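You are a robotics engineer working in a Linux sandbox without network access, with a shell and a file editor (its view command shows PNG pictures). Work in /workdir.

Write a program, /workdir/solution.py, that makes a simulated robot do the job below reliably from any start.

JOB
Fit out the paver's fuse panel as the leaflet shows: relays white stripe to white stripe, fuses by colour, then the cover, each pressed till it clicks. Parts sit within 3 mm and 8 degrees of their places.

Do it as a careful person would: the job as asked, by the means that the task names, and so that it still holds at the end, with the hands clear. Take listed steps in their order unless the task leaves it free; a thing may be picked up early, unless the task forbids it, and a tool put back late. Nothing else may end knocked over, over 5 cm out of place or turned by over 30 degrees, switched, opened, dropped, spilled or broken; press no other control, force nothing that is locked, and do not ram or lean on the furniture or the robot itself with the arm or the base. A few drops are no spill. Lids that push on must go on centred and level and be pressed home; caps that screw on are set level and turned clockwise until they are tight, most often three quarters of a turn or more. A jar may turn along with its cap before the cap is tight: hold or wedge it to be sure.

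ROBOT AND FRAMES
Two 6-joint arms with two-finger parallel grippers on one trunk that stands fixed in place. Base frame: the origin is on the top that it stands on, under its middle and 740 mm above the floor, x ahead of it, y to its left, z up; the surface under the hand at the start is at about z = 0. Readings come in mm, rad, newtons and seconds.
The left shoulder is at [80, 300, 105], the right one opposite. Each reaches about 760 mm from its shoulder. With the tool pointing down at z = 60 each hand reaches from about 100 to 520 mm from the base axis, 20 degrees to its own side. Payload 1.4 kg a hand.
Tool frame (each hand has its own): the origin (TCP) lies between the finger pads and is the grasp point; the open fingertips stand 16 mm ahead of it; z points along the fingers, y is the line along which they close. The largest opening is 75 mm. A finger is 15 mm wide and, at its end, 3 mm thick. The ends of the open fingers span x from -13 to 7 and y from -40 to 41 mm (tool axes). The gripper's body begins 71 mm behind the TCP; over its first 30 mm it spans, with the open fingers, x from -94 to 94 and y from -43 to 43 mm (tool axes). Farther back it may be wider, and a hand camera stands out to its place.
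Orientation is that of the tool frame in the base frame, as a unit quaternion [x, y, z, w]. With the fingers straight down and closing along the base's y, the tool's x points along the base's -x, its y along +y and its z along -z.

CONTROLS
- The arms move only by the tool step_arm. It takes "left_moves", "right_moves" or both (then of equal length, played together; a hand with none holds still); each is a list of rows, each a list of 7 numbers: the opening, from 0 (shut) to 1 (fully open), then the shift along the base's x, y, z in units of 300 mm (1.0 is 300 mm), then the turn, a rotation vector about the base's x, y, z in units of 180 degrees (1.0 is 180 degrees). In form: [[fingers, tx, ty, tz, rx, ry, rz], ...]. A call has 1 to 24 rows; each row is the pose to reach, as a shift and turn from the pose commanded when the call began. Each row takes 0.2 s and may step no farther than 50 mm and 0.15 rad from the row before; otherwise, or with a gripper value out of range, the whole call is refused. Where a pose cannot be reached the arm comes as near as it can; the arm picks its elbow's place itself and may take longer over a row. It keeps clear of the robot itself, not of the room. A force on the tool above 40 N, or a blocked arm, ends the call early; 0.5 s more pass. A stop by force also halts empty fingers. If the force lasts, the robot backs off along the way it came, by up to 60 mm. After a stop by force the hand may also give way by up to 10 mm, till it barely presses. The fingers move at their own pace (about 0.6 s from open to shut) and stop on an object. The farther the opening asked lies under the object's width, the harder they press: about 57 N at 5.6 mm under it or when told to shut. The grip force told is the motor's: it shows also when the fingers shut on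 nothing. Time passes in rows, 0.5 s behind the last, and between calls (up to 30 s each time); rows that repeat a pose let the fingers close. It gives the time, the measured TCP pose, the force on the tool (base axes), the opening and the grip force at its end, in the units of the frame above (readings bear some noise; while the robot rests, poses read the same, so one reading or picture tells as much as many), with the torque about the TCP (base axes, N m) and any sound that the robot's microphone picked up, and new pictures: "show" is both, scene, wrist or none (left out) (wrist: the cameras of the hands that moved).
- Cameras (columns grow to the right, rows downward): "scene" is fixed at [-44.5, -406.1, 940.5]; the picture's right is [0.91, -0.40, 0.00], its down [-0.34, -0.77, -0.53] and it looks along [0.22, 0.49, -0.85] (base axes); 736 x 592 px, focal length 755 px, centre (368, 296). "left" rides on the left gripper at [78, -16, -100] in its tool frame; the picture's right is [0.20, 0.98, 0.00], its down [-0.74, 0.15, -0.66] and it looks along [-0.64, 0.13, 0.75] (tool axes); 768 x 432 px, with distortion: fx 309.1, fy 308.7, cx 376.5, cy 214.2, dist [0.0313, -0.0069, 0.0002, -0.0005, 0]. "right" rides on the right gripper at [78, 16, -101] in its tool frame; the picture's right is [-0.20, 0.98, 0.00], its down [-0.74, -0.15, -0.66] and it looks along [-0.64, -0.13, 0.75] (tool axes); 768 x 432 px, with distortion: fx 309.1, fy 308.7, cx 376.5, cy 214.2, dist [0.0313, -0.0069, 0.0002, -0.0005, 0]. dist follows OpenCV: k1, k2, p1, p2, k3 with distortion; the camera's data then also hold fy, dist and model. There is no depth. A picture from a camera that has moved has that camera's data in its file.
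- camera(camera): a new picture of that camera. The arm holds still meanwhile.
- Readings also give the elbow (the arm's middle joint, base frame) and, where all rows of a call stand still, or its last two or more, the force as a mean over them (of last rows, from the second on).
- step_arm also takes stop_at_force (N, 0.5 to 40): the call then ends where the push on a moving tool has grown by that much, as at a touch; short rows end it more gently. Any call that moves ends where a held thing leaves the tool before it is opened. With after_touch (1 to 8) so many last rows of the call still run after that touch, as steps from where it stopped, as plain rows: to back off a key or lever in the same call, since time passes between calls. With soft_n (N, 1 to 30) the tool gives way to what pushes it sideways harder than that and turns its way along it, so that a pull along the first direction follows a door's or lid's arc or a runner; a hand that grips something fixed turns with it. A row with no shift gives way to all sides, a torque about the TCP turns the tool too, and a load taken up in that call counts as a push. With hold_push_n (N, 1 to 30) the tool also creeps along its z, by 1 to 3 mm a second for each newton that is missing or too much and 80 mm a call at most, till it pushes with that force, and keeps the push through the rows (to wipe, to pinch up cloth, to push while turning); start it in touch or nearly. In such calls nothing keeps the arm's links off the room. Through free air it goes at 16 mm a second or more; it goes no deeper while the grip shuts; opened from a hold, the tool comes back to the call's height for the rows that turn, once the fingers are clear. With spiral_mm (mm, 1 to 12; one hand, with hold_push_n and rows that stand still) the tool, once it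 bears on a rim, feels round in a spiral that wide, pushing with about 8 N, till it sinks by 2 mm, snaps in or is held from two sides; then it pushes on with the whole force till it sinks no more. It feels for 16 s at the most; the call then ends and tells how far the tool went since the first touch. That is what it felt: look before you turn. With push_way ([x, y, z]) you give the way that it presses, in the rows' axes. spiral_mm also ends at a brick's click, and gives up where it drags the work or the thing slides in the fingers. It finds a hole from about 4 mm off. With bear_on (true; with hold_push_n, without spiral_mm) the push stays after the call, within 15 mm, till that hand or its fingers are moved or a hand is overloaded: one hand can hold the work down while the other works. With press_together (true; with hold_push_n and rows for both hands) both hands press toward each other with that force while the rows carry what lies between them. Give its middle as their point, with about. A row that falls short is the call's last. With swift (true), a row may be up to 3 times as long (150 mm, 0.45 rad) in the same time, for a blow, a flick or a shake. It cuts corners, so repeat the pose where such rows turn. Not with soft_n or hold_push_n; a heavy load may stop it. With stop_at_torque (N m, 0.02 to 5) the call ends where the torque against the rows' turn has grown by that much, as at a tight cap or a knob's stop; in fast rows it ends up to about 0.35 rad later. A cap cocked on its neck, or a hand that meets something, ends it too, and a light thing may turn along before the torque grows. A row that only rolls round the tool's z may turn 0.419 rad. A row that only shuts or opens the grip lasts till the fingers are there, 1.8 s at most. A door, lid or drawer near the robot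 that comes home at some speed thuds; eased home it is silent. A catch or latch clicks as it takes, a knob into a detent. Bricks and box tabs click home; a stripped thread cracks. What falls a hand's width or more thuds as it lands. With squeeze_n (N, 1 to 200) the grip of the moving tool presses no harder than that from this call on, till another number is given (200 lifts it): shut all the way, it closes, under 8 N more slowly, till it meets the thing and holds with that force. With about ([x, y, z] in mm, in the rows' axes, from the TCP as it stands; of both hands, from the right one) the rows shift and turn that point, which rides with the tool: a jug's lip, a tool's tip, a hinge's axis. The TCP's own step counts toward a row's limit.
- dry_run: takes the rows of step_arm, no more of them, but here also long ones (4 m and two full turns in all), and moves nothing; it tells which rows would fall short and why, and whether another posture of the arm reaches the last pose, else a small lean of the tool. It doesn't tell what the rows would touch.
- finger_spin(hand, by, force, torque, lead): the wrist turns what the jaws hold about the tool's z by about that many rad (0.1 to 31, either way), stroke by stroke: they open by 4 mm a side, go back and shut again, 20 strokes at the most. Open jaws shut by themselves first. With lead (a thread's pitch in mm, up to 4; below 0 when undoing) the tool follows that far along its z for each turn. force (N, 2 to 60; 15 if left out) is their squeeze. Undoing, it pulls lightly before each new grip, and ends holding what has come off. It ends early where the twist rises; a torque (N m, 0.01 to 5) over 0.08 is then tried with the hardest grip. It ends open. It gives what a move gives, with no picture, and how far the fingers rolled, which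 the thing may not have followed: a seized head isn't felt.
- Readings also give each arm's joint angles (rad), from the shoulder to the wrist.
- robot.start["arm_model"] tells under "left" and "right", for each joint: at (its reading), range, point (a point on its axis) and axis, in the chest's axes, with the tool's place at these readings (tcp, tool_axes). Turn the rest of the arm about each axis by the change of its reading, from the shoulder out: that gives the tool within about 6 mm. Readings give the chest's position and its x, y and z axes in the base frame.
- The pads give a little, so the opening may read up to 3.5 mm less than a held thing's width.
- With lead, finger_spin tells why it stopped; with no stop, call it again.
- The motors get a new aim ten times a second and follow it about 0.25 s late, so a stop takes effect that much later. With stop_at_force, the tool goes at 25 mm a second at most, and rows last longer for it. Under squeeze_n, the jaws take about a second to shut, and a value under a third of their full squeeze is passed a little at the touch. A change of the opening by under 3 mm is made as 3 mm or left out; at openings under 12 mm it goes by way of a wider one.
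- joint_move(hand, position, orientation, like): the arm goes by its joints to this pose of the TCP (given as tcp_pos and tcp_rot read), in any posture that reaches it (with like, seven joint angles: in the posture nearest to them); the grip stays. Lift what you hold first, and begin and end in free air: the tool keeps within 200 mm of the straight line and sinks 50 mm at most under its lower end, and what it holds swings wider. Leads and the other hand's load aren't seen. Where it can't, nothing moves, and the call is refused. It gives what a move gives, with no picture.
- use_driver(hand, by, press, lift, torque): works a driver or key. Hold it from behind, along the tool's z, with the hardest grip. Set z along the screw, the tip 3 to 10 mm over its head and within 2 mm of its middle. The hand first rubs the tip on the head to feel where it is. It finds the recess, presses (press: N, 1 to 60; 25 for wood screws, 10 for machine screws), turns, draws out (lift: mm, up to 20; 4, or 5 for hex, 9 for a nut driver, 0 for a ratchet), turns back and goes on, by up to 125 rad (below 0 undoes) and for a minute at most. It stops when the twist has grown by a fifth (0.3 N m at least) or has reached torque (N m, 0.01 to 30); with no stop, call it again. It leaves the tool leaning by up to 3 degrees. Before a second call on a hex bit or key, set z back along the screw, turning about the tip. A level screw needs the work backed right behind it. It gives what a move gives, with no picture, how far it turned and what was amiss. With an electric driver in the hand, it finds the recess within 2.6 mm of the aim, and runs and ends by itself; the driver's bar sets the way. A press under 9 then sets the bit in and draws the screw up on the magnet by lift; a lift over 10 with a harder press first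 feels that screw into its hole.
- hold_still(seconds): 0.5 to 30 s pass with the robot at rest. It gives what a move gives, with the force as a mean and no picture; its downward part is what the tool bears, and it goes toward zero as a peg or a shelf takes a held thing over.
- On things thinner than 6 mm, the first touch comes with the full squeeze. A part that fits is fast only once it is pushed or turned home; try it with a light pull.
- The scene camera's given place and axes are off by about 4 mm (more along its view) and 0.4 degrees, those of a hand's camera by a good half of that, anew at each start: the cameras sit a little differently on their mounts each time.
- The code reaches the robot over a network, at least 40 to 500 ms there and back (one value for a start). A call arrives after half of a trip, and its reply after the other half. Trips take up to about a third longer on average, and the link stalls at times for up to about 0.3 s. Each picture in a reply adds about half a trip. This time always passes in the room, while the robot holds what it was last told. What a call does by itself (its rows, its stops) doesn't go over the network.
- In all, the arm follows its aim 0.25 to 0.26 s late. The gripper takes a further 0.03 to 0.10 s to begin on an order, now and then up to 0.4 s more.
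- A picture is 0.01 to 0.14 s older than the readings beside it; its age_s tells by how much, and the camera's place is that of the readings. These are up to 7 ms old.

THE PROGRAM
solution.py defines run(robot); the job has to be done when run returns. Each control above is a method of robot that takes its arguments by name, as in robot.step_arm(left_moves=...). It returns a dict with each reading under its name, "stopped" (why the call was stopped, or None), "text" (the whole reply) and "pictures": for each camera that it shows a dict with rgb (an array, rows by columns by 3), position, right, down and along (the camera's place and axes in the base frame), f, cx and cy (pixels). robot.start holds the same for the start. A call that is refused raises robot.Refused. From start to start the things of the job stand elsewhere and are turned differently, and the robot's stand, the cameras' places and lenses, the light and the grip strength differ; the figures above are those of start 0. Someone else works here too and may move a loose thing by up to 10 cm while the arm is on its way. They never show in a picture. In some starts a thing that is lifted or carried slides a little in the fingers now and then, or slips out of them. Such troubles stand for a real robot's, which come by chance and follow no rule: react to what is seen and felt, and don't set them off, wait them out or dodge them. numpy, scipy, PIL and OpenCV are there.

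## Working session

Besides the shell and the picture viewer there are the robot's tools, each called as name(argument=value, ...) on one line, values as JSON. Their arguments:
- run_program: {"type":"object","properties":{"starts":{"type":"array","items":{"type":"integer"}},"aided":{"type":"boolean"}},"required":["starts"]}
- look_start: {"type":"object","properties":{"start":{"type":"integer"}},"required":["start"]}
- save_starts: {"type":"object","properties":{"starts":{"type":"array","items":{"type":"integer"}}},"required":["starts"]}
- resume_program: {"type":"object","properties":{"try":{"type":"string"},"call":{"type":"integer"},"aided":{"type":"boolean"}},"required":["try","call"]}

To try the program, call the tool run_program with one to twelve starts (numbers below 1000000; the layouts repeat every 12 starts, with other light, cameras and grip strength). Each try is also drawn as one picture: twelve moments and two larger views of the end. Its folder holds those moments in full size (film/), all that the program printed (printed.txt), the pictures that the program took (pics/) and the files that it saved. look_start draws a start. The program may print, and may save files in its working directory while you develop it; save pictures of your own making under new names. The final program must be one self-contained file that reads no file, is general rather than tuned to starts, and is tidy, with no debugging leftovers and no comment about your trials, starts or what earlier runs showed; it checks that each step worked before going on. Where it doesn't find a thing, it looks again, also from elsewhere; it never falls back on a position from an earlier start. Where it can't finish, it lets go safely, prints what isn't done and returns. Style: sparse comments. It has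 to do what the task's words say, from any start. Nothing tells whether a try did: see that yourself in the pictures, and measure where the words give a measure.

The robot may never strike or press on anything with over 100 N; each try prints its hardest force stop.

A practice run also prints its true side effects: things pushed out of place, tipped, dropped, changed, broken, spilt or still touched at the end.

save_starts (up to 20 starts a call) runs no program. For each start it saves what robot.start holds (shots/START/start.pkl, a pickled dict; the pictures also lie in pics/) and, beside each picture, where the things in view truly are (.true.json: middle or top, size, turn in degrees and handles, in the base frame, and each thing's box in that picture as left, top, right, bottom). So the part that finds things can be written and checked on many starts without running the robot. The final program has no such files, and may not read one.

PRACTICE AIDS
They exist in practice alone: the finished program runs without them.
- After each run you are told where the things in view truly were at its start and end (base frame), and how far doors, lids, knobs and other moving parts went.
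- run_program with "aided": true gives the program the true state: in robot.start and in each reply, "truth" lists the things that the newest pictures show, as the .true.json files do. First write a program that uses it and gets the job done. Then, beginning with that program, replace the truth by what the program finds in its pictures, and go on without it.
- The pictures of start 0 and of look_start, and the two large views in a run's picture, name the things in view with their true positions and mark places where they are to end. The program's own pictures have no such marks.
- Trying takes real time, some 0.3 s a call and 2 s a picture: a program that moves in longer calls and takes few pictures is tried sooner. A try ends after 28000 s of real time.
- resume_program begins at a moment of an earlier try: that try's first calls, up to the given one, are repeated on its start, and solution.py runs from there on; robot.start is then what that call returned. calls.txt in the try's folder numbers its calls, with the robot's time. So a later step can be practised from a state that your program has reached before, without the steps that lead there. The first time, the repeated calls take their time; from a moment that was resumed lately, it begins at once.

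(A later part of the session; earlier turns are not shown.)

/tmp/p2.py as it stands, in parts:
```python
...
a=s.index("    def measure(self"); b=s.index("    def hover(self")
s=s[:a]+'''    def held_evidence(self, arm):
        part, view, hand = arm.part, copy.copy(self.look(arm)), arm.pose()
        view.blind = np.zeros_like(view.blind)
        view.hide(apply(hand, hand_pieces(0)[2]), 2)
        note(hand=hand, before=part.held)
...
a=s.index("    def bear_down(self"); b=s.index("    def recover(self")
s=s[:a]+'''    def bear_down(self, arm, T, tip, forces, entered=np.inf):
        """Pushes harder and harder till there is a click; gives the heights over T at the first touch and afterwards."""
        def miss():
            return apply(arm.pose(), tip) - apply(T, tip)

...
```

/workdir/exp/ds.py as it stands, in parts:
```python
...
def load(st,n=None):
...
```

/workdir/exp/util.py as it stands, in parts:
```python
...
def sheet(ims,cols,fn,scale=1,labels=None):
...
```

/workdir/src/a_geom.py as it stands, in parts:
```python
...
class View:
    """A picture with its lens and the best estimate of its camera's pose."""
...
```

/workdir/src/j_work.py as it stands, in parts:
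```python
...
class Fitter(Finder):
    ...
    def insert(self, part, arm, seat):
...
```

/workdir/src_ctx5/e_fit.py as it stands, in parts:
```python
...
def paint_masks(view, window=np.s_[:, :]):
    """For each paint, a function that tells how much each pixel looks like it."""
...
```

```bash
cd /workdir; cat src/j_work.py; cat exp/r3.py
```

```text
# ---------------------------------------------------------------- the work

# Heights over its seat at which a part meets the panel, and under which it has entered.
MOUTH = {FUSE: 12.4, RELAY: 10., COVER: 8.}
ENTERED = {FUSE: 7.8, RELAY: 7., COVER: 4.5}
PUSHES = {FUSE: (4, 8, 11, 14, 17, 20, 23, 26), RELAY: (5, 10, 15, 19, 23, 27, 31), COVER: (4, 9, 13, 17, 21, 25, 29)}
FEELS = [(0, 0), (0, 0), (0, 1.4), (0, -1.4)]
FINGERTIPS = (-1.5, 0, 16)
PIVOT_LEAD = 10.
TIME_LIMIT = 5000.


class Fitter(Finder):
    """Carries out the steps, and checks each of them."""

    def holder(self, part):
        return next((arm for arm in self.arms if arm.part is part), None)

    def search(self, part):
        """Looks for a part round where it was last known, then all over the table."""
        first = len(self.views)
        for distance in (200, 240, 280) if part.near is not None else ():
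            with contextlib.suppress(Trouble):
                self.close_up(part.near, self.views[first:], distance)
            if len(self.views) > first + 1:
                self.find([part], self.views[first:])
            if part.pose is not None:
                return
        self.survey()
        self.find([part], self.views[first:])
        if part.pose is None:
            raise Trouble('it is nowhere to be seen')

    def recheck(self, part, view):
        """Updates the pose of a part that should lie where it did; gives how far it has changed."""
        shape, before = part.shape, part.pose
        evidence = [Evidence(view, shape, part.colour, part.middle(), 25)]
        odd, turn = apart(shape, before, nearest_rest(shape, before)) > 1, 200 / shape.radius
        pose, _ = fit_near(evidence, before, shape.middle, np.eye(3), [spaced(6, 3)] * 2 + [[0]] * 3 + [spaced(2.1 * turn, turn)],
                           (1.5, 1.5, odd, 2 * odd, 2 * odd, turn / 3))
        outline, filled, shown = quality(evidence, pose)
        say('recheck', part.name, apart(shape, before, pose), np.array([outline, filled, shown]), audit(part, pose))
        note(fit=(part.name, pose), before=before)
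        confirmed = part.near is not None and norm(part.near - part.middle()) < 6
        if shown > .25 and outline * min(1., filled / .4) < (.25 if confirmed else .5):
            part.near, part.pose = part.middle(), None
            return np.inf
        part.place(pose if shown > .25 else before)
        return apart(shape, before, part.pose)

    def held_evidence(self, arm):
        part, view, hand = arm.part, copy.copy(self.look(arm)), arm.pose()
        view.blind = np.zeros_like(view.blind)
        view.hide(apply(hand, hand_pieces(0)[2]), 2)
        note(hand=hand, before=part.held)
        return [Evidence(view, part.shape, part.colour, apply(hand @ part.held, part.shape.middle), 40)]

    def measure(self, arm, trust):
        """Finds out how a part lies between the fingers."""
        part = arm.part
        if abs(part.held[1, 2]) > .9 and part.shape is FUSE:
            part.held = shift(0, part.held[1, 2] * (arm.width + .7) / 2 - part.held[1, 3]) @ part.held
        elif not -4 < arm.width - span(part.shape, part.held) < 3:
            raise Trouble('it has slipped')
        held, found = fit_held(self.held_evidence(arm), arm.pose(), part.held, PINCH, trust)
        say('measure', part.name, apart(part.shape, part.held, held), 'lean %.0f' % lean(held), held[:3, 3].round(1), float(found), audit(part, arm.pose() @ held))
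        note(fit=(part.name, arm.pose() @ held))
        if found < .35 or arm.width < 3.5:
            raise Trouble('it has slipped')
        part.held = held

    def unmoved(self, arm):
        """Whether the held part lies in the fingers as it did; if not, it is measured anew, off the dark panel."""
        part = arm.part
        held, found = track_held(self.held_evidence(arm), arm.pose(), part.held)
        say('track', part.name, apart(part.shape, part.held, held), 'lean %.0f' % lean(held), held[:3, 3].round(1), float(found), audit(part, arm.pose() @ held))
        note(fit=(part.name, arm.pose() @ held))
        if arm.width > 3.5 and found > .42 and apart(part.shape, part.held, held) < 1.3 + part.shape.radius / 100:
            part.held = held
            return True
        if Room(PANEL).distances(arm.pose()[None, :3, 3] * (1, 1, 0)).min() < 0:
            arm.slide(raised(arm.pose(), max(0., 110 - arm.pose()[2, 3])), 10.)
            arm.slide(shift(-80) @ arm.pose(), hold=3)
        self.measure(arm, .7)
        return False

    def hover(self, arm, T, show='wrist'):
        self.travel(arm, arm.solve(raised(T, HOVER), 1.), hold=3, show=show)

    def carry(self, arm, T):
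        """Brings the held part over a pose of the tool; tells whether it has stayed as it was in the fingers."""
        self.hover(arm, T)
        return self.unmoved(arm)

    def descend(self, arm, T, heights, tip=FINGERTIPS, **options):
        for height in heights:
            goal = raised(T, height)
            arm.slide(goal, 8.)
            if apply(arm.pose(), tip)[2] - apply(goal, tip)[2] > 6:
                raise Trouble('something is in the way')
            arm.settle(goal, tip, **options)
            say('  down', height, gap(arm.pose() @ shift(*tip), goal @ shift(*tip)) * [1, 1, 1, 57, 57, 57])

    def rise(self, arm, **options):
        arm.slide(raised(arm.pose(), HOVER), 10., **options)

    def release(self, arm, pose, spare):
        part = arm.part
        part.pose, part.held, arm.part = pose, None, None
        arm.grip(min(arm.width + spare, 75.))
        self.rise(arm)

    def take(self, part, arm, goal):
        grip, opening = goal
        arm.opening = opening / 75
        self.hover(arm, part.pose @ grip.tool)
        if self.recheck(part, self.look(arm)) > 6:
            return
        T = part.pose @ grip.tool
        self.descend(arm, T, (26, 13), within=1.2, tries=2)
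        self.descend(arm, T, (0,), within=1., tries=3)
        off = np.clip(apply(inv(arm.pose()) @ T, PAD) - PAD, -6, 6) * (1, 0, 1)
        arm.grip(0, 6)
        say('gripped', arm.width, grip.span)
        if not -(15 if grip.span > 30 and part.shape is FUSE else 4) < arm.width - grip.span < 2.5:
            arm.grip(opening)
            raise Trouble('the fingers missed it')
        part.pose, part.held, arm.part = None, shift(*off) @ grip.held, part
        self.rise(arm, hold=3, show='wrist')
        self.measure(arm, .5)

    def lower_and_release(self, part, arm, T):
        self.descend(arm, T, (16, 4), apply(part.held, part.shape.middle), within=2., tries=1)
        arm.slide(raised(T, -1.5), 2.)
        self.release(arm, nearest_rest(part.shape, arm.pose() @ part.held), 16)

    def set_down(self, part, arm, pose):
        if self.carry(arm, pose @ inv(part.held)):
            self.lower_and_release(part, arm, pose @ inv(part.held))

    def pivot(self, part, arm, y):
        """Lets a loosely held fuse swing down; the soft arm has to lead its path to get the push."""
        if self.carry(arm, shift(PIVOT_GAP) @ pivot_path(part.held, y)[0]):
            path = pivot_path(part.held, y)
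            self.descend(arm, shift(PIVOT_GAP) @ path[0], (12, 0), apply(part.held, (0, 0, FUSE.bottom)), within=1.5, tries=2)
            arm.grip(0, squeeze=2)
            arm.follow([shift(x) @ path[0] for x in np.linspace(PIVOT_GAP, -PIVOT_LEAD, 5)[1:]]
                       + [shift(-PIVOT_LEAD) @ T for T in path[1:]])
            say('  pivoted', gap(arm.pose(), path[-1]) * [1, 1, 1, 57, 57, 57], arm.reply[arm.name + '_finger_force'])
            arm.grip(0)
            part.held = pivoted(part.held)
            arm.slide(shift(6, 0, HOVER) @ arm.pose(), 10., hold=3, show='wrist')
            self.measure(arm, .25)

    def bear_down(self, arm, T, tip, forces, entered=np.inf):
        """Pushes harder and harder till there is a click; gives the heights over T at the first touch and afterwards."""
        def miss():
            return apply(arm.pose(), tip) - apply(T, tip)

        clicks, heights = arm.clicks, []
        with contextlib.suppress(Trouble):
            for force in forces:
                arm.push(T, tip, force, hold=2)
                say('  push', force, gap(arm.pose() @ shift(*tip), T @ shift(*tip)) * [1, 1, 1, 57, 57, 57], arm.reply.get('heard'))
                heights.append(miss()[2])
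                blocked = len(heights) > 2 and heights[-1] > entered
                if arm.clicks > clicks or blocked or heights[-1] < -7 or norm(miss()[:2]) > 11:
                    break
        arm.push(T, tip, 1., hold=2)
        return (heights + [miss()[2]])[0], miss()[2]

    def insert(self, part, arm, seat):
        shape, mouth = part.shape, MOUTH[part.shape]
        if not self.carry(arm, seat @ inv(part.held)):
            return

        def line_up(heights, **options):
            T, tip = shift(*feel) @ seat @ inv(part.held), apply(part.held, (0, 0, shape.bottom))
            self.descend(arm, T, heights, tip, lever=max(50., 1.6 * shape.radius), **options)
            return T, tip

        for attempt, feel in enumerate(FEELS):
            line_up((mouth + 5,) if attempt else (mouth + 18, mouth + 5), within=1.5, tries=2)
            arm.send([], 2, 'wrist')
            if not self.unmoved(arm):
                return
            T, tip = line_up((mouth + 2.5,), within=.55, tries=12)
            clicks = arm.clicks
            arm.slide(raised(T, mouth - 3), 2.)
            touch, height = self.bear_down(arm, T, tip, PUSHES[shape], ENTERED[shape] + 2.5 * (attempt % 2))
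            part.fitted = arm.clicks > clicks
            say('inserted', part.fitted, float(touch), gap(arm.pose() @ part.held, seat) * [1, 1, 1, 57, 57, 57])
            if part.fitted or -7 < height < ENTERED[shape] - 1:
                self.release(arm, seat if part.fitted else raised(seat, max(height, 0)), 17 if shape is COVER else 8)
                return None if part.fitted else self.press(part, arm, T, seat)
            # Where the part met the panel tells its distance from the camera better than a picture does.
            sight = unit(apply(part.held, shape.middle) - arm.eye()[:3, 3])
            part.held = shift(*sight * np.clip(touch - mouth + .5, -3, 2)) @ part.held
            arm.slide(raised(arm.pose(), 8), 4.)
        raise Trouble('it will not go in')

    def press(self, part, arm, T, seat):
        """Presses a part that has entered its place home with the shut fingers."""
        top, clicks = frame(T[:3, :3], seat[:3, 3]) @ shift(*-np.array(FINGERTIPS)), arm.clicks
        arm.grip(0)
        self.descend(arm, top, (MOUTH[part.shape] + 3,), within=.8, tries=6)
        arm.slide(raised(top, part.pose[2, 3] - seat[2, 3] - 1), 3.)
        self.bear_down(arm, top, FINGERTIPS, (4, 9, 14, 19, 23, 27, 30))
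        part.fitted = arm.clicks > clicks
        say('pressed', part.fitted, gap(arm.pose(), top))
        self.rise(arm)
        if not part.fitted:
            raise Trouble('it did not click')
        part.pose = seat

    def put_away(self, arm):
        """Gets rid of a held part on a free spot, where it can be looked for."""
        part = arm.part
        for _ in range(3):
            step = Plan(self, part).anywhere(arm) if arm.part else NO_WAY
            if step.kind:
                part.failures.append((arm, step.tool))
                with contextlib.suppress(Trouble):
                    self.hover(arm, step.tool, None)
                    self.lower_and_release(part, arm, step.tool)

    def recover(self, arm, trouble):
        """Finds out whether a hand still has its part, and gets it into free air."""
        part = arm.part
        if part:
            with contextlib.suppress(Trouble):
                arm.grip(0)
            if arm.width < 3.5:
                part.near, part.held, arm.part = arm.pose()[:3, 3] * (1, 1, 0), None, None
        if arm.pose()[2, 3] < 100:
            with contextlib.suppress(Trouble):
                self.rise(arm)
        if arm.part and 'slipped' in str(trouble):
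            self.put_away(arm)

    def work_on(self, part):
        """Takes step after step with one part, till it is fitted or has given trouble too often."""
        troubles = 0
        for _ in range(24):
            if part.fitted or troubles > 2 or max(arm.reply['time_s'] for arm in self.arms) > TIME_LIMIT:
                break
            step = NO_WAY
            try:
                if part.pose is None and part.held is None:
                    self.search(part)
                step = Plan(self, part).next_step(self.holder(part))
                if step.kind is None:
                    part.near, part.pose = part.near if part.pose is None else part.middle(), None
                    raise Trouble('there is no way to bring it to its place')
                say('==', part.name, step.kind, step.arm.name, float(step.cost), step.tool[:3, 3].round(), 'tilt %.0f' % angle(step.tool[:3, 2], -UP), 't=%d' % step.arm.reply['time_s'])
                getattr(self, step.kind)(part, step.arm, step.goal)
            except Trouble as trouble:
                print(f'{part.name}: {trouble}')
                troubles += .3 if isinstance(trouble, Barred) else 1
                if step.kind:
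                    part.failures.append((step.arm, step.tool))
                    self.recover(step.arm, trouble)
        if self.holder(part):
            self.put_away(self.holder(part))

    def do_job(self):
        self.locate_panel()
        self.survey()
        self.find_fixtures()
        self.find(self.parts, self.views)
        say('found', [(part.name[:3], part.pose is not None and audit(part, part.pose)) for part in self.parts])
        relays, fuses, cover = ([part for part in self.parts if part.shape is shape] for shape in (RELAY, FUSE, COVER))
        for part in ORDER(relays, fuses):
            self.work_on(part)
        if all(part.fitted for part in relays + fuses):
            for part in cover * 2:
                self.work_on(part)


def run(robot):
    fitter = Fitter(robot)
    fitter.parts = ([Part(RELAY, *place) for place in zip(SOCKET_COLOURS, SOCKET_Y)]
                    + [Part(FUSE, *place) for place in zip(SLOT_COLOURS, SLOT_Y)] + [Part(COVER, 'dark')])
    note(fitter=watch(fitter))
    try:
        fitter.do_job()
    except Trouble as trouble:
        print(trouble)
    for arm in fitter.arms:
        with contextlib.suppress(Trouble):
            fitter.park(arm)
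    missing = [part.name for part in fitter.parts if not part.fitted]
    print('Not fitted: ' + ', '.join(missing) if missing else 'The panel is fitted out.')
exec(open('/workdir/exp/r2.py').read())
PINS=np.array([(x,y,z) for x,y in ((-10.2,0),(6.2,0),(0,8.6),(0,-8.6)) for z in (-30.5,-33.5,-36.5)])
def pinscore(e,poses,grow,tau):
    k=int(2*round(grow*e.scale)+1); m=cv2.dilate(e.masks[1],np.ones((k,k))) if grow else e.masks[1]
    m=cv2.GaussianBlur(m,(0,0),max(.7*e.scale,.5))
    Rm,p=poses[:,:3,:3],poses[:,None,:3,3]; eye=(e.view.pose[:3,3]-p)@Rm
    shown=~pierces(eye-RELAY.middle,PINS[None]-RELAY.middle,RELAY.half-.3)
    P=PINS@Rm.transpose(0,2,1)+p
    return (shown*e.view.sample(e.view.project(P)-e.corner,(m-tau)*e.clear)).sum(1)*min(e.scale,1.6)
rows=[]
for r in R:
    ev=evid(r); poses=turned(RELAY,r['pose']); ok,dd=label(r,poses)
    if dd[0]-dd[1]<1.5: continue
    rates=rating(ev,poses,.7)
    rows.append((r,ok,rates,{(g,t):pinscore(ev[0],poses,g,t) for g in (0,1,2) for t in (.2,.35,.5)}))
for key in rows[0][3]:
    for w in (2,4,8):
        M=np.array([(rates+w*s[key])[ok].max()/(rates+w*s[key])[~ok].max() for r,ok,rates,s in rows])
        print(key,w,(M<1).sum(),(M<.935).sum(),(M<1.07).sum(),np.percentile(M,[1,5,25,50]))
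for r,ok,rates,s in rows:
    x=rates+4*s[1,.35]; m=x[ok].max()/x[~ok].max()
    if m<1.05: print(r['n'],r['st'],r['i'],r['name'],r['hand'] is not None,r['t']['tilt'],'%.2f'%m,s[1,.35][ok].round(1))
```

```bash
cd /workdir; ls runs/020_start50; grep -n -E "grey relay|nowhere|way round|bar |views" runs/020_start50/say.txt | head -120 | cut -c1-200
```

```text
calls.txt
film
film.png
pics
printed.txt
say.txt
solution.py
20:[88] views 28 uncovered 62 of 888
22:[88] bar pale [-114.81 -175.43   18.  ] -0.36 [0.63 0.87 0.67]
23:[88] bar dark [ 63.81 259.65  36.  ] 61.79 [0.84 0.81 0.69]
52:[88]   try grey relay [-164.  168.    4.] 0.77
53:[88]   fit grey relay [-159.03  159.86   12.81] [-0.96  0.27  0.02] 4 0.53 0.90 0.30
54:[88]   try grey relay [-92.  92.  26.] 0.59
55:[88]   fit grey relay [-88.47  93.61  13.9 ] [0.96 0.28 0.  ] 4 0.63 0.95 0.13
58:[88]   try grey relay [-164.  168.    4.] 0.77
59:[88]   fit grey relay [-159.03  159.86   12.81] [-0.96  0.27  0.02] 4 0.53 0.90 0.30
60:[88]   try grey relay [  20. -140.   26.] 0.37
61:[88]   fit grey relay [  28.99 -144.5    15.68] [0.66 0.03 0.75] 4 0.22 0.89 0.30
62:[88]   try grey relay [-148.  152.   26.] 0.36
63:[88]   fit grey relay [-159.06  159.86   12.78] [-0.96  0.27  0.02] 4 0.53 0.90 0.30
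64:[88]   try grey relay [ 16. 136.  26.] 0.33
65:[88]   fit grey relay [ 23.43 143.1   20.27] [0.53 0.02 0.85] 4 0.19 0.81 0.21
66:[88]   try grey relay [-88.  92.  40.] 0.33
67:[88]   fit grey relay [-88.45  93.62  13.9 ] [0.96 0.28 0.  ] 4 0.63 0.95 0.13
68:[88]   try grey relay [144. 264.  14.] 0.24
69:[88]   fit grey relay [127.76 249.18  20.26] [-0.13  0.39  0.91] 4 0.18 0.92 0.05
70:[88]   try grey relay [ 36. 148.  14.] 0.23
71:[88]   fit grey relay [ 34.49 146.24  10.78] [ 0.68 -0.04  0.73] 4 0.21 0.84 0.05
72:[88]   try grey relay [-108. -188.   26.] 0.21
73:[88]   fit grey relay [-121.11 -178.16    3.22] [-0.02 -0.12  0.99] 4 0.26 0.75 0.12
74:[88]   try grey relay [ -16. -152.   14.] 0.20
75:[88]   fit grey relay [ -26.84 -147.61    8.23] [-0.07 -0.74  0.67] 4 0.21 0.96 0.30
76:[88]   try grey relay [ -40. -136.   26.] 0.20
77:[88]   fit grey relay [ -35.48 -149.51   11.93] [-0.07 -0.98  0.17] 4 0.21 0.96 0.02
79:[88] == grey relay take left 4.67 [-85.  95.  24.] tilt 15 t=208
81:[92]   way round 362.99 [368. 363. 338.]
82:[92] recheck grey relay 0.79 [0.81 1.   1.  ] err [-0.2 -0.3 -0.1] tilt 90/90
88:[101]   way round 308.70 [318. 311. 309.]
89:[101]   way round 308.70 [318. 311. 309.]
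90:[101] measure grey relay 1.00 lean -105 [ 9.  -0.6 11.8] 0.69 err [-0.3  0.1 -0.2] tilt 90/90
91:[101] == grey relay set_down left 4.52 [-112.   71.   25.] tilt 15 t=259
93:[105] track grey relay 0.20 lean -105 [ 9.1 -0.5 11.8] 0.60 err [-0.6  0.2  0.4] tilt 90/91
96:[110] == grey relay take left 2.77 [-120.   71.   22.] tilt 40 t=277
98:[114]   way round 304.64 [321. 305. 305.]
99:[114] recheck grey relay 1.28 [0.66 1.   1.  ] err [ 0.2 -0.4 -0.1] tilt 90/90
105:[127]   way round 292.26 [324. 292. 286.]
106:[127]   way round 292.71 [293. 274. 268.]
107:[127] measure grey relay 29.82 lean 49 [-7.8 -0.2  4.9] 0.68 err [ 1.1 -0.4 -1.4] tilt 89/90
108:[127] == grey relay set_down left 2.33 [-118.   42.   37.] tilt 49 t=301
109:[131] track grey relay 0.40 lean 49 [-7.6  0.1  4.8] 0.52 err [ 0.7  0.9 -0.9] tilt 0/2
112:[140] == grey relay take left 0.55 [-111.   39.   39.] tilt 0 t=322
113:[142]   way round 358.84 [386. 381. 364.]
114:[142] recheck grey relay 40.60 [0.71 1.   1.  ] err [0.9 6.2 5. ] tilt 90/0
115:[142] == grey relay take right 3.32 [-116.   28.   30.] tilt 45 t=108
117:[150]   way round 162.52 [221. 214. 200.]
118:[150] recheck grey relay 48.67 [0.65 0.16 1.  ] err [-0.5  0.6  0.2] tilt 0/0
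120:[156]   try grey relay [ 24. 140.  26.] 0.51
121:[156]   fit grey relay [ 22.36 141.4   11.95] [-0.12  0.2   0.97] 2 0.29 0.80 0.02
122:[156]   try grey relay [-152.  152.   40.] 0.37
123:[156]   fit grey relay [-158.86  159.49   13.9 ] [-0.97  0.26  0.  ] 2 0.59 0.94 0.30
124:[156]   try grey relay [156. 320.   4.] 0.37
125:[156]   fit grey relay [150.63 328.26  11.56] [ 0.96 -0.27 -0.07] 1 0.23 0.42 0.30
126:[156]   try grey relay [ 68. 328.   4.] 0.34
127:[156]   fit grey relay [ 72.38 337.18  12.56] [ 0.86 -0.49 -0.16] 1 0.40 1.00 0.30
128:[156]   try grey relay [-164.  184.    4.] 0.32
129:[156]   fit grey relay [-158.24  171.32   13.04] [-0.96  0.18  0.23] 2 0.22 0.88 0.10
130:[156]   try grey relay [136. 300.  14.] 0.30
131:[156]   fit grey relay [138.58 309.9   16.22] [ 0.84 -0.52 -0.17] 1 0.21 0.51 0.20
132:[156]   try grey relay [-40. 424.   4.] 0.29
133:[156]   fit grey relay [-32.38 426.53  11.13] [-0.89  0.33  0.32] 2 0.22 1.00 0.17
134:[156]   try grey relay [ 88. 368.   4.] 0.29
135:[156]   fit grey relay [ 79.52 353.82   4.74] [ 0.87 -0.48 -0.14] 1 0.41 1.00 0.30
136:[156]   try grey relay [-24. 140.  26.] 0.28
137:[156]   fit grey relay [-24.99 147.08   8.1 ] [-0.03  0.66  0.75] 2 0.28 0.88 0.30
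138:[156]   try grey relay [-168.  136.   40.] 0.28
139:[156]   fit grey relay [-158.96  159.73   13.9 ] [-0.97  0.23  0.  ] 1 0.65 0.98 0.30
141:[158]   try grey relay [ 80. 376.   4.] 0.43
142:[158]   fit grey relay [ 72.89 366.31   9.89] [ 0.96  0.01 -0.27] 1 0.15 0.91 0.30
143:[158]   try grey relay [ 20. 140.  26.] 0.39
144:[158]   fit grey relay [ 23.78 152.05   8.15] [ 0.98 -0.2   0.05] 3 0.21 0.83 0.30
145:[158]   try grey relay [ 72. 344.  14.] 0.36
146:[158]   fit grey relay [ 72.43 337.29  12.5 ] [ 0.86 -0.49 -0.16] 1 0.40 1.00 0.30
147:[158]   try grey relay [-160.  144.   40.] 0.36
148:[158]   fit grey relay [-158.88  159.39   13.9 ] [-0.97  0.26  0.  ] 3 0.49 0.88 0.30
149:[158]   try grey relay [-40. 424.   4.] 0.31
150:[158]   fit grey relay [-32.38 426.53  11.13] [-0.89  0.33  0.32] 2 0.22 1.00 0.17
151:[158]   try grey relay [ 64. 308.  26.] 0.29
152:[158]   fit grey relay [ 65.39 317.48  27.75] [ 0.87 -0.47 -0.16] 1 0.40 1.00 0.30
153:[158]   try grey relay [-48. 400.  14.] 0.26
154:[158]   fit grey relay [-43.37 412.29  19.35] [ 0.96  0.12 -0.26] 2 0.23 0.91 0.30
155:[158]   try grey relay [-24. 140.  26.] 0.25
156:[158]   fit grey relay [-33.9  145.5    9.69] [-0.05  0.67  0.74] 3 0.22 0.93 0.30
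157:[158]   try grey relay [-96. 452.   4.] 0.24
158:[158]   fit grey relay [-89.76 467.04  15.13] [0.93 0.23 0.27] 2 0.16 0.94 0.30
159:[158]   try grey relay [-16. 472.   4.] 0.23
160:[158]   fit grey relay [ -9.76 467.76   6.63] [-0.95  0.3  -0.01] 2 0.15 0.86 0.30
165:[214] views 58 uncovered 58 of 872
166:[214]   try grey relay [ -52. -144.   26.] 0.49
167:[214]   fit grey relay [ -36.75 -148.83   16.17] [-0.06 -0.95  0.3 ] 3 0.27 0.98 0.00
168:[214]   try grey relay [-152.  160.   40.] 0.48
169:[214]   fit grey relay [-158.62  159.55   13.9 ] [-0.97  0.26  0.  ] 4 0.49 0.96 0.30
170:[214]   try grey relay [-112. -120.   40.] 0.38
171:[214]   fit grey relay [-122.94 -135.29   13.39] [-1.    0.02  0.06] 4 0.32 0.92 0.14
172:[214]   try grey relay [ -52. -116.   26.] 0.37
173:[214]   fit grey relay [ -46.58 -102.63   16.37] [ 0.1   0.96 -0.27] 4 0.20 0.82 0.30
174:[214]   try grey relay [-108.  -76.   26.] 0.33
175:[214]   fit grey relay [-113.58  -74.41   13.28] [0.06 0.06 1.  ] 3 0.35 0.99 0.01
176:[214]   try grey relay [ 24. 140.  26.] 0.30
177:[214]   fit grey relay [ 33.05 149.91  13.67] [ 0.6  -0.12  0.79] 4 0.22 0.87 0.03
178:[214]   try grey relay [ 72. 336.  14.] 0.26
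179:[214]   fit grey relay [ 70.31 322.29  20.73] [ 0.88 -0.48  0.02] 4 0.23 0.99 0.30
180:[214]   try grey relay [ 64. 308.  26.] 0.20
181:[214]   fit grey relay [ 68.09 317.51  26.73] [ 0.89 -0.46 -0.  ] 4 0.22 0.97 0.06
182:[214]   try grey relay [-100.  392.   40.] 0.19
183:[214]   fit grey relay [-98.16 379.33  47.94] [-0.42 -0.9   0.07] 4 0.31 0.63 0.01
184:[214]   try grey relay [-56. 368.  26.] 0.19
185:[214]   fit grey relay [-51.45 357.29  30.03] [-0.44 -0.83 -0.34] 4 0.25 0.97 0.30
186:grey relay: it is nowhere to be seen
189:[220]   try grey relay [-148.  -92.   40.] 0.38
190:[220]   fit grey relay [-146.   -100.49   50.9 ] [-0.91  0.05 -0.4 ] 1 0.53 0.78 0.30
191:[220]   try grey relay [  32. -140.   26.] 0.38
192:[220]   fit grey relay [  27.88 -143.92   20.68] [ 0.01  0.99 -0.17] 2 0.24 0.94 0.03
193:[220]   try grey relay [-152.  128.   40.] 0.37
194:[220]   fit grey relay [-147.58  133.5    38.83] [-0.94  0.32 -0.14] 1 0.33 0.92 0.07
195:[220]   try grey relay [-144.  -44.   14.] 0.35
196:[220]   fit grey relay [-125.1   -55.27    8.01] [-0.9   0.07 -0.42] 2 0.43 0.99 0.03
197:[220]   try grey relay [ -20. -136.   26.] 0.34
```

```bash
cd /workdir; cat exp/v8.py; cat exp/lib.py; cat exp/util.py; cat exp/x3.py; ls runs | sed 's/_start.*//' | sort | uniq -c | tail -12; du -sh runs; df -h /workdir | tail -1; free -m
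```

```text
exec(open('/workdir/exp/v5.py').read())
class Fake:
    def __init__(s,log): s.start=dict(log[0],pictures={c:dict(p,rgb=cv2.imdecode(p['rgb'],1)[:,:,::-1]) for c,p in log[0]['pics'].items()})
def bench(st,cls):
    D=load(st); b=cls(Fake(D['log'])); b.stand=D['stand']
    k0=[i for i,d in enumerate(D['log']) if 'stand' in d['notes']][0]
    for a,f in zip(b.arms,D['log'][k0]['notes']['faults']):
        a.faults=f.copy(); a.stand=b.stand; a.q=a.home
        v=[v for v in D['views'] if v.cam==a.name][0]
        a.stand=v.pose@inv(a.pose(v.q)@a.eye())@a.stand
    b.views=[v for v in D['views'] if v.survey]
    for v in b.views: v.screens=arm_boxes(b.arms[v.cam=='left'])
    return D,b
if sys.argv[0].endswith('v8.py'):
  for st in map(int,sys.argv[1:]):
    D,b=bench(st,Finder); t0=time.time(); print('---',st)
    out=[]; _say=say; say=lambda *a: out.append(a)
    b.parts=[Part(RELAY,c) for c in SOCKET_COLOURS]+[Part(FUSE,c) for c in SLOT_COLOURS]+[Part(COVER,'dark')]
    b.find_fixtures(); b.find(b.parts,b.views); say=_say
    t=[t for t in D['things'] if 'leaflet' in t['name']][0]
    W=D['true']@frame(rz(t['yaw']+90),(*t['centre'][:2],0))@shift(-96)
    say('true leaflet',W[:2,3],heading(W[:,0]),'time',time.time()-t0)
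    for o in out:
        if o[0] in('bar','leaflet') or o[0]=='  fit' and (o[-3]<.55 or o[-1]<.08): say(*o)
    line=[]
    for p in b.parts:
        if p.pose is None: line.append(p.name+' MISSING'); continue
        c=apply(p.pose,(0,0,p.shape.bottom/2))
        t=min((t for t in D['things'] if t['name'].endswith(p.name)),key=lambda t:norm(apply(D['true'],t['centre'])-c))
        dy=wrap(heading(-p.pose[:3,2])-t['yaw']-heading(D['true'][:3,0])) if abs(p.pose[2,2])<.8 else 0
        line.append('%s %.1f/%.0f'%(p.name[:3],norm(c-apply(D['true'],t['centre'])),dy)+(' roll%d'%p.pose[2,1] if p.shape is RELAY and p.pose[2,1]>-.9 else ''))
    print(' | '.join(line))
    if st in (24,33):
        T=inv(b.fixtures[2][0])@shift(0,0,9); vs=b.witnesses(b.views,apply(T,corners(RACK.lo,RACK.hi)*(1,1,0)),3)
        sheet([draw(v,RACK,T,380,1.3) for v in vs],3,f'v/r{st}.png')
import sys,time,glob; sys.path.insert(0,'/workdir/exp')
from util import *
for f in sorted(glob.glob('/workdir/src/*.py')): exec(compile(open(f).read(),f,'exec'))
np.set_printoptions(precision=2,suppress=True,linewidth=170)
def say(*a): print(*['%.2f' % x if isinstance(x, float) else x for x in a])
def note(**k): pass
import pickle,cv2,numpy as np,glob
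def loadlog(n,start='*'):
    f=glob.glob(f'/workdir/runs/{n:03d}_start{start}/log.pkl')[0]
    return pickle.load(open(f,'rb'))
def pics(log,cam=None):
    out=[]
    for i,d in enumerate(log):
        for c,p in d['pics'].items():
            if cam and c!=cam: continue
            q=dict(p); q['bgr']=cv2.imdecode(p['rgb'],1); q['rgb']=q['bgr'][:,:,::-1]; q['i']=i; q['cam']=c; out.append(q)
    return out
def sheet(ims,cols,fn,scale=1,labels=None):
    ims=[cv2.resize(i,None,fx=scale,fy=scale,interpolation=cv2.INTER_CUBIC if scale>1 else cv2.INTER_AREA) if scale!=1 else i.copy() for i in ims]
    h=max(i.shape[0] for i in ims); w=max(i.shape[1] for i in ims)
    rows=(len(ims)+cols-1)//cols
    S=np.zeros((rows*h,cols*w,3),np.uint8)
    for k,i in enumerate(ims):
        i=np.ascontiguousarray(i)
        if i.ndim==2: i=cv2.cvtColor(i,cv2.COLOR_GRAY2BGR)
        if labels is not None: cv2.putText(i,str(labels[k]),(4,14),0,.5,(0,255,255),1)
        S[k//cols*h:k//cols*h+i.shape[0],k%cols*w:k%cols*w+i.shape[1]]=i
    cv2.imwrite(fn,S)
import sys,pickle,numpy as np,cv2,os
os.chdir('/tmp')
src=open('/workdir/runs/018_start0/solution.py').read().replace("RESUME = None","RESUME = ('/workdir/runs/018_start0/log.pkl', 1729)")
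src=src.replace("        view.hide(apply(hand, hand_pieces(0)[2]), 2)\n","        view.hide(apply(hand, hand_pieces(0)[2]), 2)\n        note(hand=hand, before=before, pose=view.pose, swing=swing)\n")
exec(src)
class R:
    class Refused(Exception): pass
    start=None
run(R())
      1 009
      1 010
      1 011
      1 012
      1 013
      1 014
     11 015
      1 016
      1 017
      1 018
     12 019
     12 020
3.5G	runs
/dev/vda        252G  5.2G   76G   7% /
               total        used        free      shared  buff/cache   available
Mem:            3984         285        3770          13         106        3699
Swap:              0           0           0
```

```bash
cd /workdir; ls runs/020_start50/pics | head -150 | tr '\n' ' '; sed -n 138,160p runs/020_start50/calls.txt | cut -c1-150; sed -n 186,330p runs/020_start50/say.txt | grep -v -E "^\[[0-9]+\] +(try|down|push)" | cut -c1-170 | head -70
```

```text
000_left.json 000_left.png 000_right.json 000_right.png 000_scene.json 000_scene.png 010_right.json 010_right.png 013_right.json 013_right.png 016_right.json 016_right.png 021_right.json 021_right.png 023_right.json 023_right.png 029_right.json 029_right.png 031_right.json 031_right.png 034_right.json 034_right.png 039_right.json 039_right.png 042_right.json 042_right.png 044_right.json 044_right.png 047_right.json 047_right.png 053_right.json 053_right.png 055_right.json 055_right.png 058_right.json 058_right.png 066_left.json 066_left.png 071_left.json 071_left.png 073_left.json 073_left.png 076_left.json 076_left.png 078_left.json 078_left.png 083_left.json 083_left.png 088_left.json 088_left.png 091_left.json 091_left.png 096_left.json 096_left.png 098_left.json 098_left.png 103_left.json 103_left.png 107_left.json 107_left.png 112_left.json 112_left.png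 117_left.json 117_left.png 127_left.json 127_left.png 132_left.json 132_left.png 142_left.json 142_left.png 155_left.json 155_left.png 160_left.json 160_left.png 172_left.json 172_left.png 181_right.json 181_right.png 183_right.json 183_right.png 188_right.json 188_right.png 190_right.json 190_right.png 193_right.json 193_right.png 195_right.json 195_right.png 197_right.json 197_right.png 200_right.json 200_right.png 202_right.json 202_right.png 206_right.json 206_right.png 208_right.json 208_right.png 213_right.json 213_right.png 217_right.json 217_right.png 219_right.json 219_right.png 224_right.json 224_right.png 233_left.json 233_left.png 235_left.json 235_left.png 237_left.json 237_left.png 239_left.json 239_left.png 241_left.json 241_left.png 243_left.json 243_left.png 248_left.json 248_left.png 252_left.json 252_left.png 257_left.json 257_left.png 259_left.json 259_left.png 261_left.json 261_left.png 263_left.json 263_left.png 266_left.json 266_left.png 268_left.json 268_left.png 277_left.json 277_left.png 282_left.json 282_left.png 283_left.json 283_left.png 287_left.json 287_left.png 309_right.json 309_right.png 312_right.json 312_right.png 314_right.json 314_right.png 322_right.json 322_right.png 138 320.1 s step_arm
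139 320.4 s dry_run
140 322.5 s step_arm
141 323.0 s dry_run
142 328.3 s step_arm
143 329.3 s dry_run
144 335.1 s step_arm
145 335.4 s dry_run
146 338.3 s step_arm
147 338.6 s dry_run
148 344.3 s step_arm
149 344.6 s dry_run
150 349.9 s step_arm
151 351.6 s dry_run
152 356.6 s step_arm
153 357.7 s dry_run
154 363.3 s step_arm
155 363.7 s dry_run
156 365.5 s step_arm
157 372.7 s dry_run
158 377.8 s step_arm
159 387.3 s dry_run
160 391.9 s step_arm
grey relay: it is nowhere to be seen
[218] sight left reach 1.09 [ 0.4   0.71  0.24 -0.06  0.11 -0.18]
[220] sight left reach 0.96 [ 0.36  0.24 -0.08  0.04  0.19  0.07]
[220]   fit grey relay [-146.   -100.49   50.9 ] [-0.91  0.05 -0.4 ] 1 0.53 0.78 0.30
[220]   fit grey relay [  27.88 -143.92   20.68] [ 0.01  0.99 -0.17] 2 0.24 0.94 0.03
[220]   fit grey relay [-147.58  133.5    38.83] [-0.94  0.32 -0.14] 1 0.33 0.92 0.07
[220]   fit grey relay [-125.1   -55.27    8.01] [-0.9   0.07 -0.42] 2 0.43 0.99 0.03
[220]   fit grey relay [ -17.02 -135.9     9.47] [ 0.16 -0.94 -0.29] 2 0.20 0.79 0.30
[220]   fit grey relay [-146.25  -74.9    50.03] [-0.91  0.02 -0.4 ] 1 0.68 1.00 0.30
[220]   fit grey relay [-165.35  185.3     9.76] [-0.01 -0.97  0.26] 1 0.27 0.94 0.01
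[220]   fit grey relay [-158.19  158.33   13.9 ] [-0.97  0.24  0.  ] 1 0.58 0.93 0.30
[220]   fit grey relay [  29.3  -144.97   17.23] [0.35 0.15 0.93] 2 0.26 0.94 0.02
[220]   fit grey relay [-142.9   -30.59   48.99] [-0.04  1.    0.04] 2 0.42 0.62 0.04
[220] == grey relay take left 4.57 [-154.  -75.   57.] tilt 15 t=549
[222]   way round 204.52 [242. 222. 220.]
[222] recheck grey relay 37.13 [0.46 1.   1.  ] err [ -36.9 -122.2   33.6] tilt 118/0
[226]   fit grey relay [ -23.   -134.65   18.88] [-0.03 -0.63  0.77] 1 0.42 0.98 0.30
[226]   fit grey relay [ -43.85 -138.63   15.08] [-0.07 -0.64  0.76] 2 0.28 0.98 0.30
[226]   fit grey relay [  13.43 -136.72   10.75] [0.11 0.17 0.98] 1 0.36 0.91 0.04
[226]   fit grey relay [-107.87 -137.55    5.26] [-0.1  0.   1. ] 2 0.41 1.00 0.05
[226]   fit grey relay [-107.89 -194.75    5.56] [-0.1  -0.11  0.99] 2 0.29 0.92 0.02
[226]   fit grey relay [-121.44  -73.61   23.29] [-0.98  0.02  0.19] 2 0.27 1.00 0.04
[226]   fit grey relay [-107.99  -92.87    4.34] [-0.03  1.    0.02] 2 0.31 1.00 0.02
[226]   fit grey relay [-122.84  -60.12   13.52] [-0.98  0.04  0.17] 2 0.35 1.00 0.30
[226]   fit grey relay [ -46.82 -125.32   23.71] [-0.03 -0.41  0.91] 1 0.35 1.00 0.08
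[226]   fit grey relay [-112.87   38.93   24.91] [-0.97  0.25  0.  ] 1 0.73 1.00 0.01
[226] == grey relay take left 3.02 [-123.   42.   33.] tilt 40 t=572
[228]   way round 353.96 [358. 356. 354.]
[228] recheck grey relay 3.10 [0.74 1.   1.  ] err [5.2 0.1 4.9] tilt 89/0
[235] gripped 27.50 27.80
[237]   way round 308.95 [313. 309. 307.]
[237]   way round 308.12 [310. 308. 305.]
[237] measure grey relay 2.87 lean 50 [-8.4 -0.6  6.8] 0.64 err [ 5.6 -0.8  3.1] tilt 89/2
[237] == grey relay set_down left 2.38 [-178.   47.   38.] tilt 50 t=596
[241] track grey relay 0.44 lean 51 [-8.2 -0.2  7. ] 0.27 err [-2.5  2.8 -5.6] tilt 0/89
[242]   way round 175.86 [226. 221. 214.]
[242]   way round 174.94 [225. 219. 212.]
[242] measure grey relay 49.85 lean -50 [  0.4 -14.4  14.6] 0.36 err [1.5 5.7 2. ] tilt 91/89
[242] == grey relay set_down left 4.52 [-107.   16.   29.] tilt 29 t=608
[246] sight left reach 0.96 [-0.11 -0.22 -0.42 -0.01 -0.11 -0.05]
[246] track grey relay 0.67 lean -43 [  0.6 -14.8  14.7] 0.30 err [ 4.3 -0.   2.5] tilt 90/67
grey relay: it has slipped
[259] == grey relay take right 3.87 [-99.  30.  22.] tilt 45 t=466
[267]   way round 149.50 [228. 203. 193.]
[267] recheck grey relay 31.52 [0.5  0.62 1.  ] err [ 0.9  0.1 -0.1] tilt 90/90
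[271]   fit grey relay [-106.91   42.79   12.59] [-0.95 -0.3  -0.  ] 2 0.60 0.81 0.30
[275] == grey relay take right 3.08 [-119.   39.   19.] tilt 45 t=677
[279]   way round 378.55 [379. 371. 357.]
[279] recheck grey relay 4.11 [0.84 0.99 1.  ] err [ 3.4  1.  -1.4] tilt 92/90
[288] gripped 27.50 27.80
[290]   way round 300.96 [301. 249. 244.]
[290]   way round 300.69 [301. 248. 243.]
[290] measure grey relay 1.41 lean -43 [ 5.6 -0.3  3.6] 0.87 err [ 3.6  1.2 -1.8] tilt 89/90
[290] == grey relay set_down right 2.46 [-194.   37.   39.] tilt 43 t=702
[294] track grey relay 1.92 lean -44 [ 7.1 -0.4  4.7] 0.92 err [-0.7  0.2 -3.4] tilt 1/2
[295]   way round 366.19 [366. 303. 302.]
[295]   way round 368.68 [369. 305. 303.]
[295] measure grey relay 2.08 lean -44 [ 7.4 -0.3  4.3] 0.91 err [-0.4  0.3 -3. ] tilt 2/2
[295] == grey relay set_down right 2.46 [-192.   37.   38.] tilt 44 t=712
[297] track grey relay 0.09 lean -44 [ 7.4 -0.3  4.3] 0.91 err [-0.6 -0.  -2.8] tilt 1/1
[321] == grey relay take left 0.55 [-200.   40.   39.] tilt 0 t=652
[329]   way round 392.81 [393. 359. 342.]
[329] recheck grey relay 1.29 [1. 1. 1.] err [-0.8 -0.5  0. ] tilt 0/0
[336] gripped 27.00 27.80
[337]   way round 374.81 [375. 314. 309.]
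[337]   way round 374.81 [375. 314. 309.]
[337] measure grey relay 1.51 lean 2 [-1.3 -0.1  1.1] 0.94 err [-0.5  0.9 -0.4] tilt 2/0
[337] == grey relay insert left 0.62 [  0. 100.  55.] tilt 2 t=769
[339] sight left reach 0.78 [ 0.22 -0.89 -0.16 -0.07  0.04 -0.02]
[339] track grey relay 0.25 lean 2 [-1.4 -0.2  1.1] 0.86 err [-0.3  0.9  0.1] tilt 0/3
```

```bash
cd /workdir; cat > /tmp/s.py <<'E'
import sys; sys.path.insert(0,'/workdir/exp')
from util import *
d='/workdir/runs/020_start50/pics/'
n=['155_left','160_left','172_left','181_right','183_right','188_right']
sheet([cv2.imread(d+x+'.png') for x in n],2,'/workdir/v/a.png',1,n)
E
python3 /tmp/s.py; cat runs/020_start50/pics/172_left.json | head -c 900
```

```text
{"position": [136.4, 87.0, 188.8], "right": [-0.0131, 0.998, -0.0625], "down": [0.754, 0.0509, 0.6548], "along": [0.6568, -0.0386, -0.7531], "f": 309.1, "cx": 376.5, "cy": 214.2, "fy": 308.7, "dist": [0.0313, -0.0069, 0.0002, -0.0005, 0], "model": "radial", "age_s": 0.042}
```

View /workdir/v/a.png

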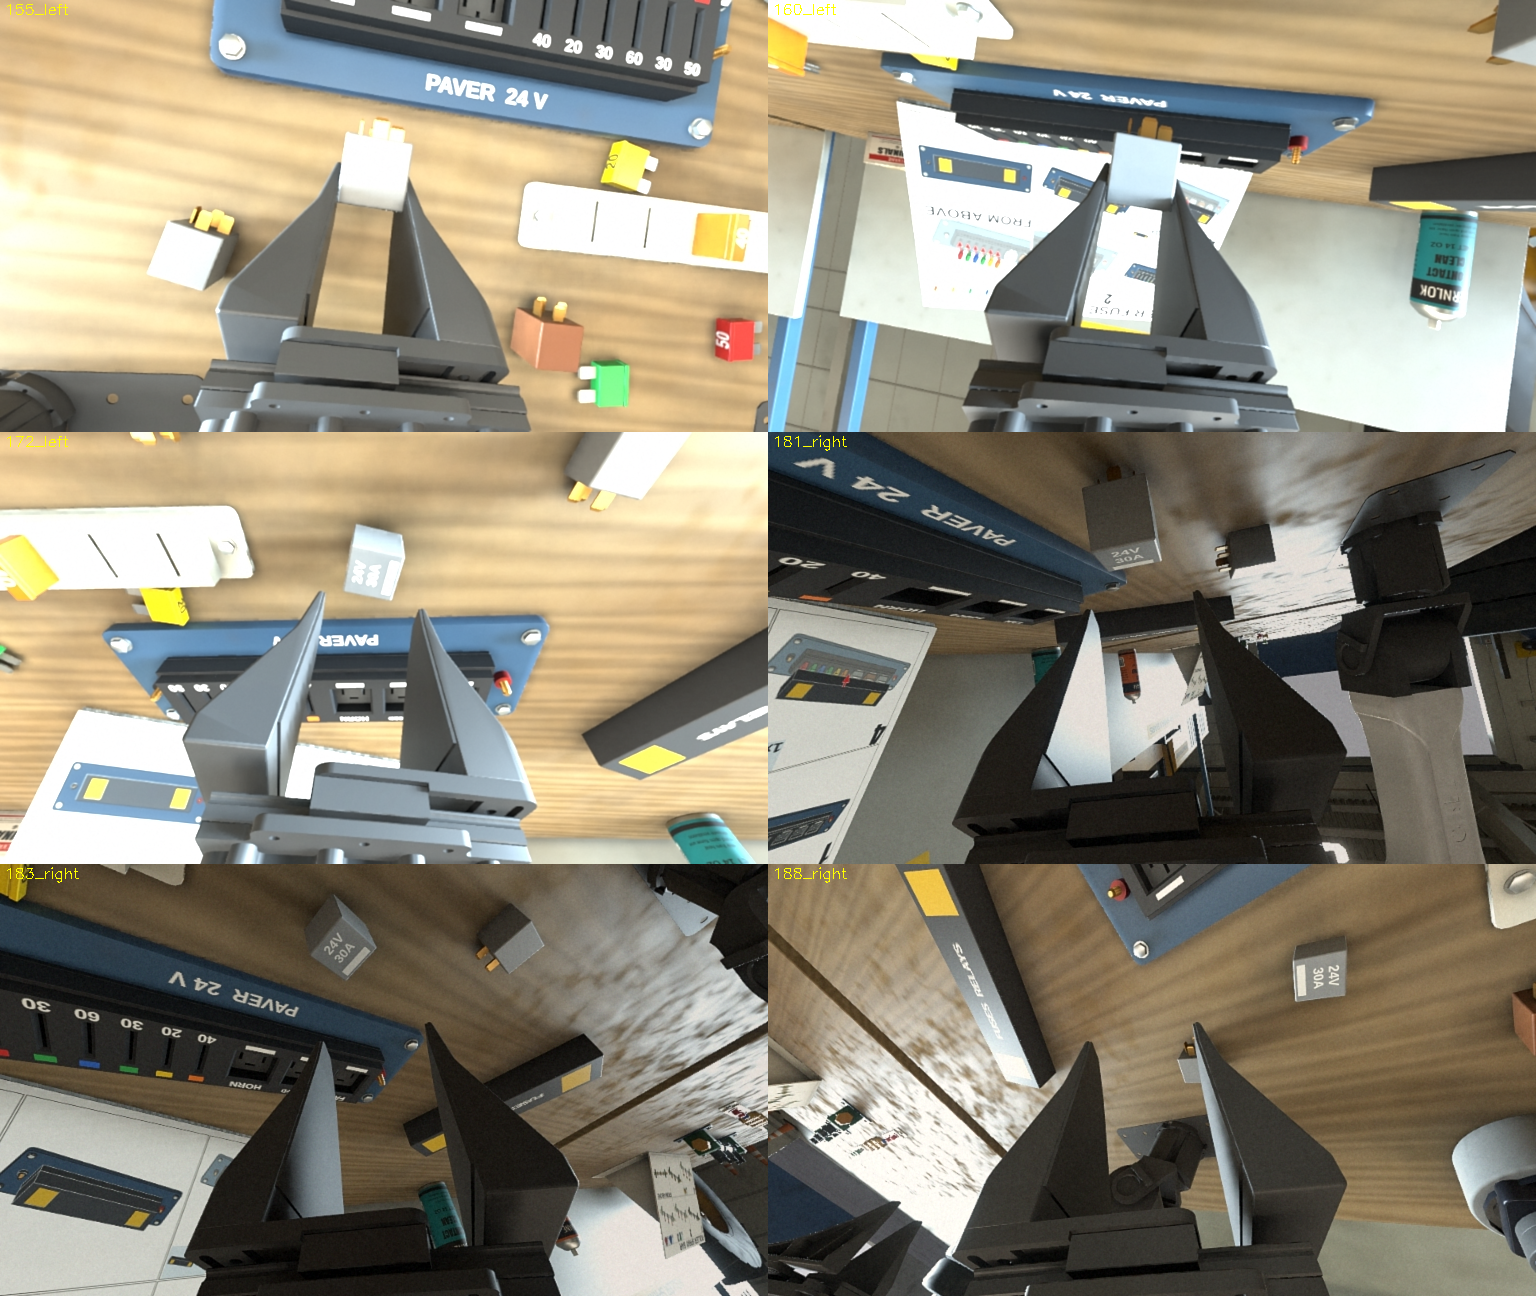

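```bash
cd /workdir; cat > /tmp/s.py <<'E'
exec(open('/workdir/exp/lib.py').read())
import json
d='/workdir/runs/020_start50/pics/'
n=['172_left','181_right','183_right','188_right']
ims=[]
for x in n:
    p=json.load(open(d+x+'.json')); p['rgb']=cv2.imread(d+x+'.png')[:,:,::-1]
    v=View(p); m=paint_masks(v)
    ims+= [cv2.imread(d+x+'.png'),(np.dstack([m['grey'](),m['grey'](),np.maximum(m['grey'](),m['brass']())])*255).astype(np.uint8)]
    print(x)
    for px in {'172_left':[(372,130),(378,100)],'181_right':[(350,75),(360,115),(480,115)],'183_right':[(335,50),(318,80),(345,92),(510,65),(250,30)],'188_right':[(550,82),(560,110),(500,140)]}[x]:
        c=p['rgb'][px[1]-2:px[1]+3,px[0]-2:px[0]+3].reshape(-1,3).mean(0); r,g,b=np.log(c+4); print('  ',px,c,'warm %.2f off %.2f'%(.55*r+.28*g-.83*b,.83*r-1.38*g+.55*b))
    r,g,b=np.moveaxis(np.log(p['rgb'][::6,::6].astype(np.float32)+4),-1,0); warm=.55*r+.28*g-.83*b; off=.83*r-1.38*g+.55*b
    wood=(warm>.12)&(warm<.6)&(np.abs(off+.03)<.1)&(g>3.9); print('  wood',wood.mean(),np.median(g[wood]),np.percentile(warm[wood],[10,25,50,75,90]))
sheet(ims,2,'/workdir/v/a.png',.9)
E
python3 /tmp/s.py
```

```text
172_left
   (372, 130) [219.44 232.4  234.12] warm -0.04 off -0.04
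   (378, 100) [200.96 219.08 227.64] warm -0.08 off -0.05
  wood 0.5106336805555556 5.273 [0.25 0.29 0.31 0.33 0.35]
181_right
   (350, 75) [59.36 55.2  46.84] warm 0.16 off -0.03
   (360, 115) [111.44 111.4  104.52] warm 0.05 off -0.03
   (480, 115) [47.28 45.48 40.76] warm 0.10 off -0.03
  wood 0.23567708333333334 4.465908 [0.13 0.15 0.2  0.3  0.37]
183_right
   (335, 50) [64.56 59.84 51.  ] warm 0.16 off -0.02
   (318, 80) [76.72 73.84 66.36] warm 0.10 off -0.03
   (345, 92) [117.36 117.12 110.28] warm 0.05 off -0.03
   (510, 65) [52.76 48.16 40.96] warm 0.17 off -0.01
   (250, 30) [78.68 62.92 42.  ] warm 0.43 off -0.03
  wood 0.3058810763888889 4.3694477 [0.16 0.25 0.35 0.39 0.42]
188_right
   (550, 82) [74.48 67.32 54.88] warm 0.21 off -0.03
   (560, 110) [150.64 150.28 142.12] warm 0.05 off -0.03
   (500, 140) [120.04 100.72  73.04] warm 0.35 off -0.03
  wood 0.5549045138888888 4.727388 [0.14 0.24 0.34 0.38 0.41]
```

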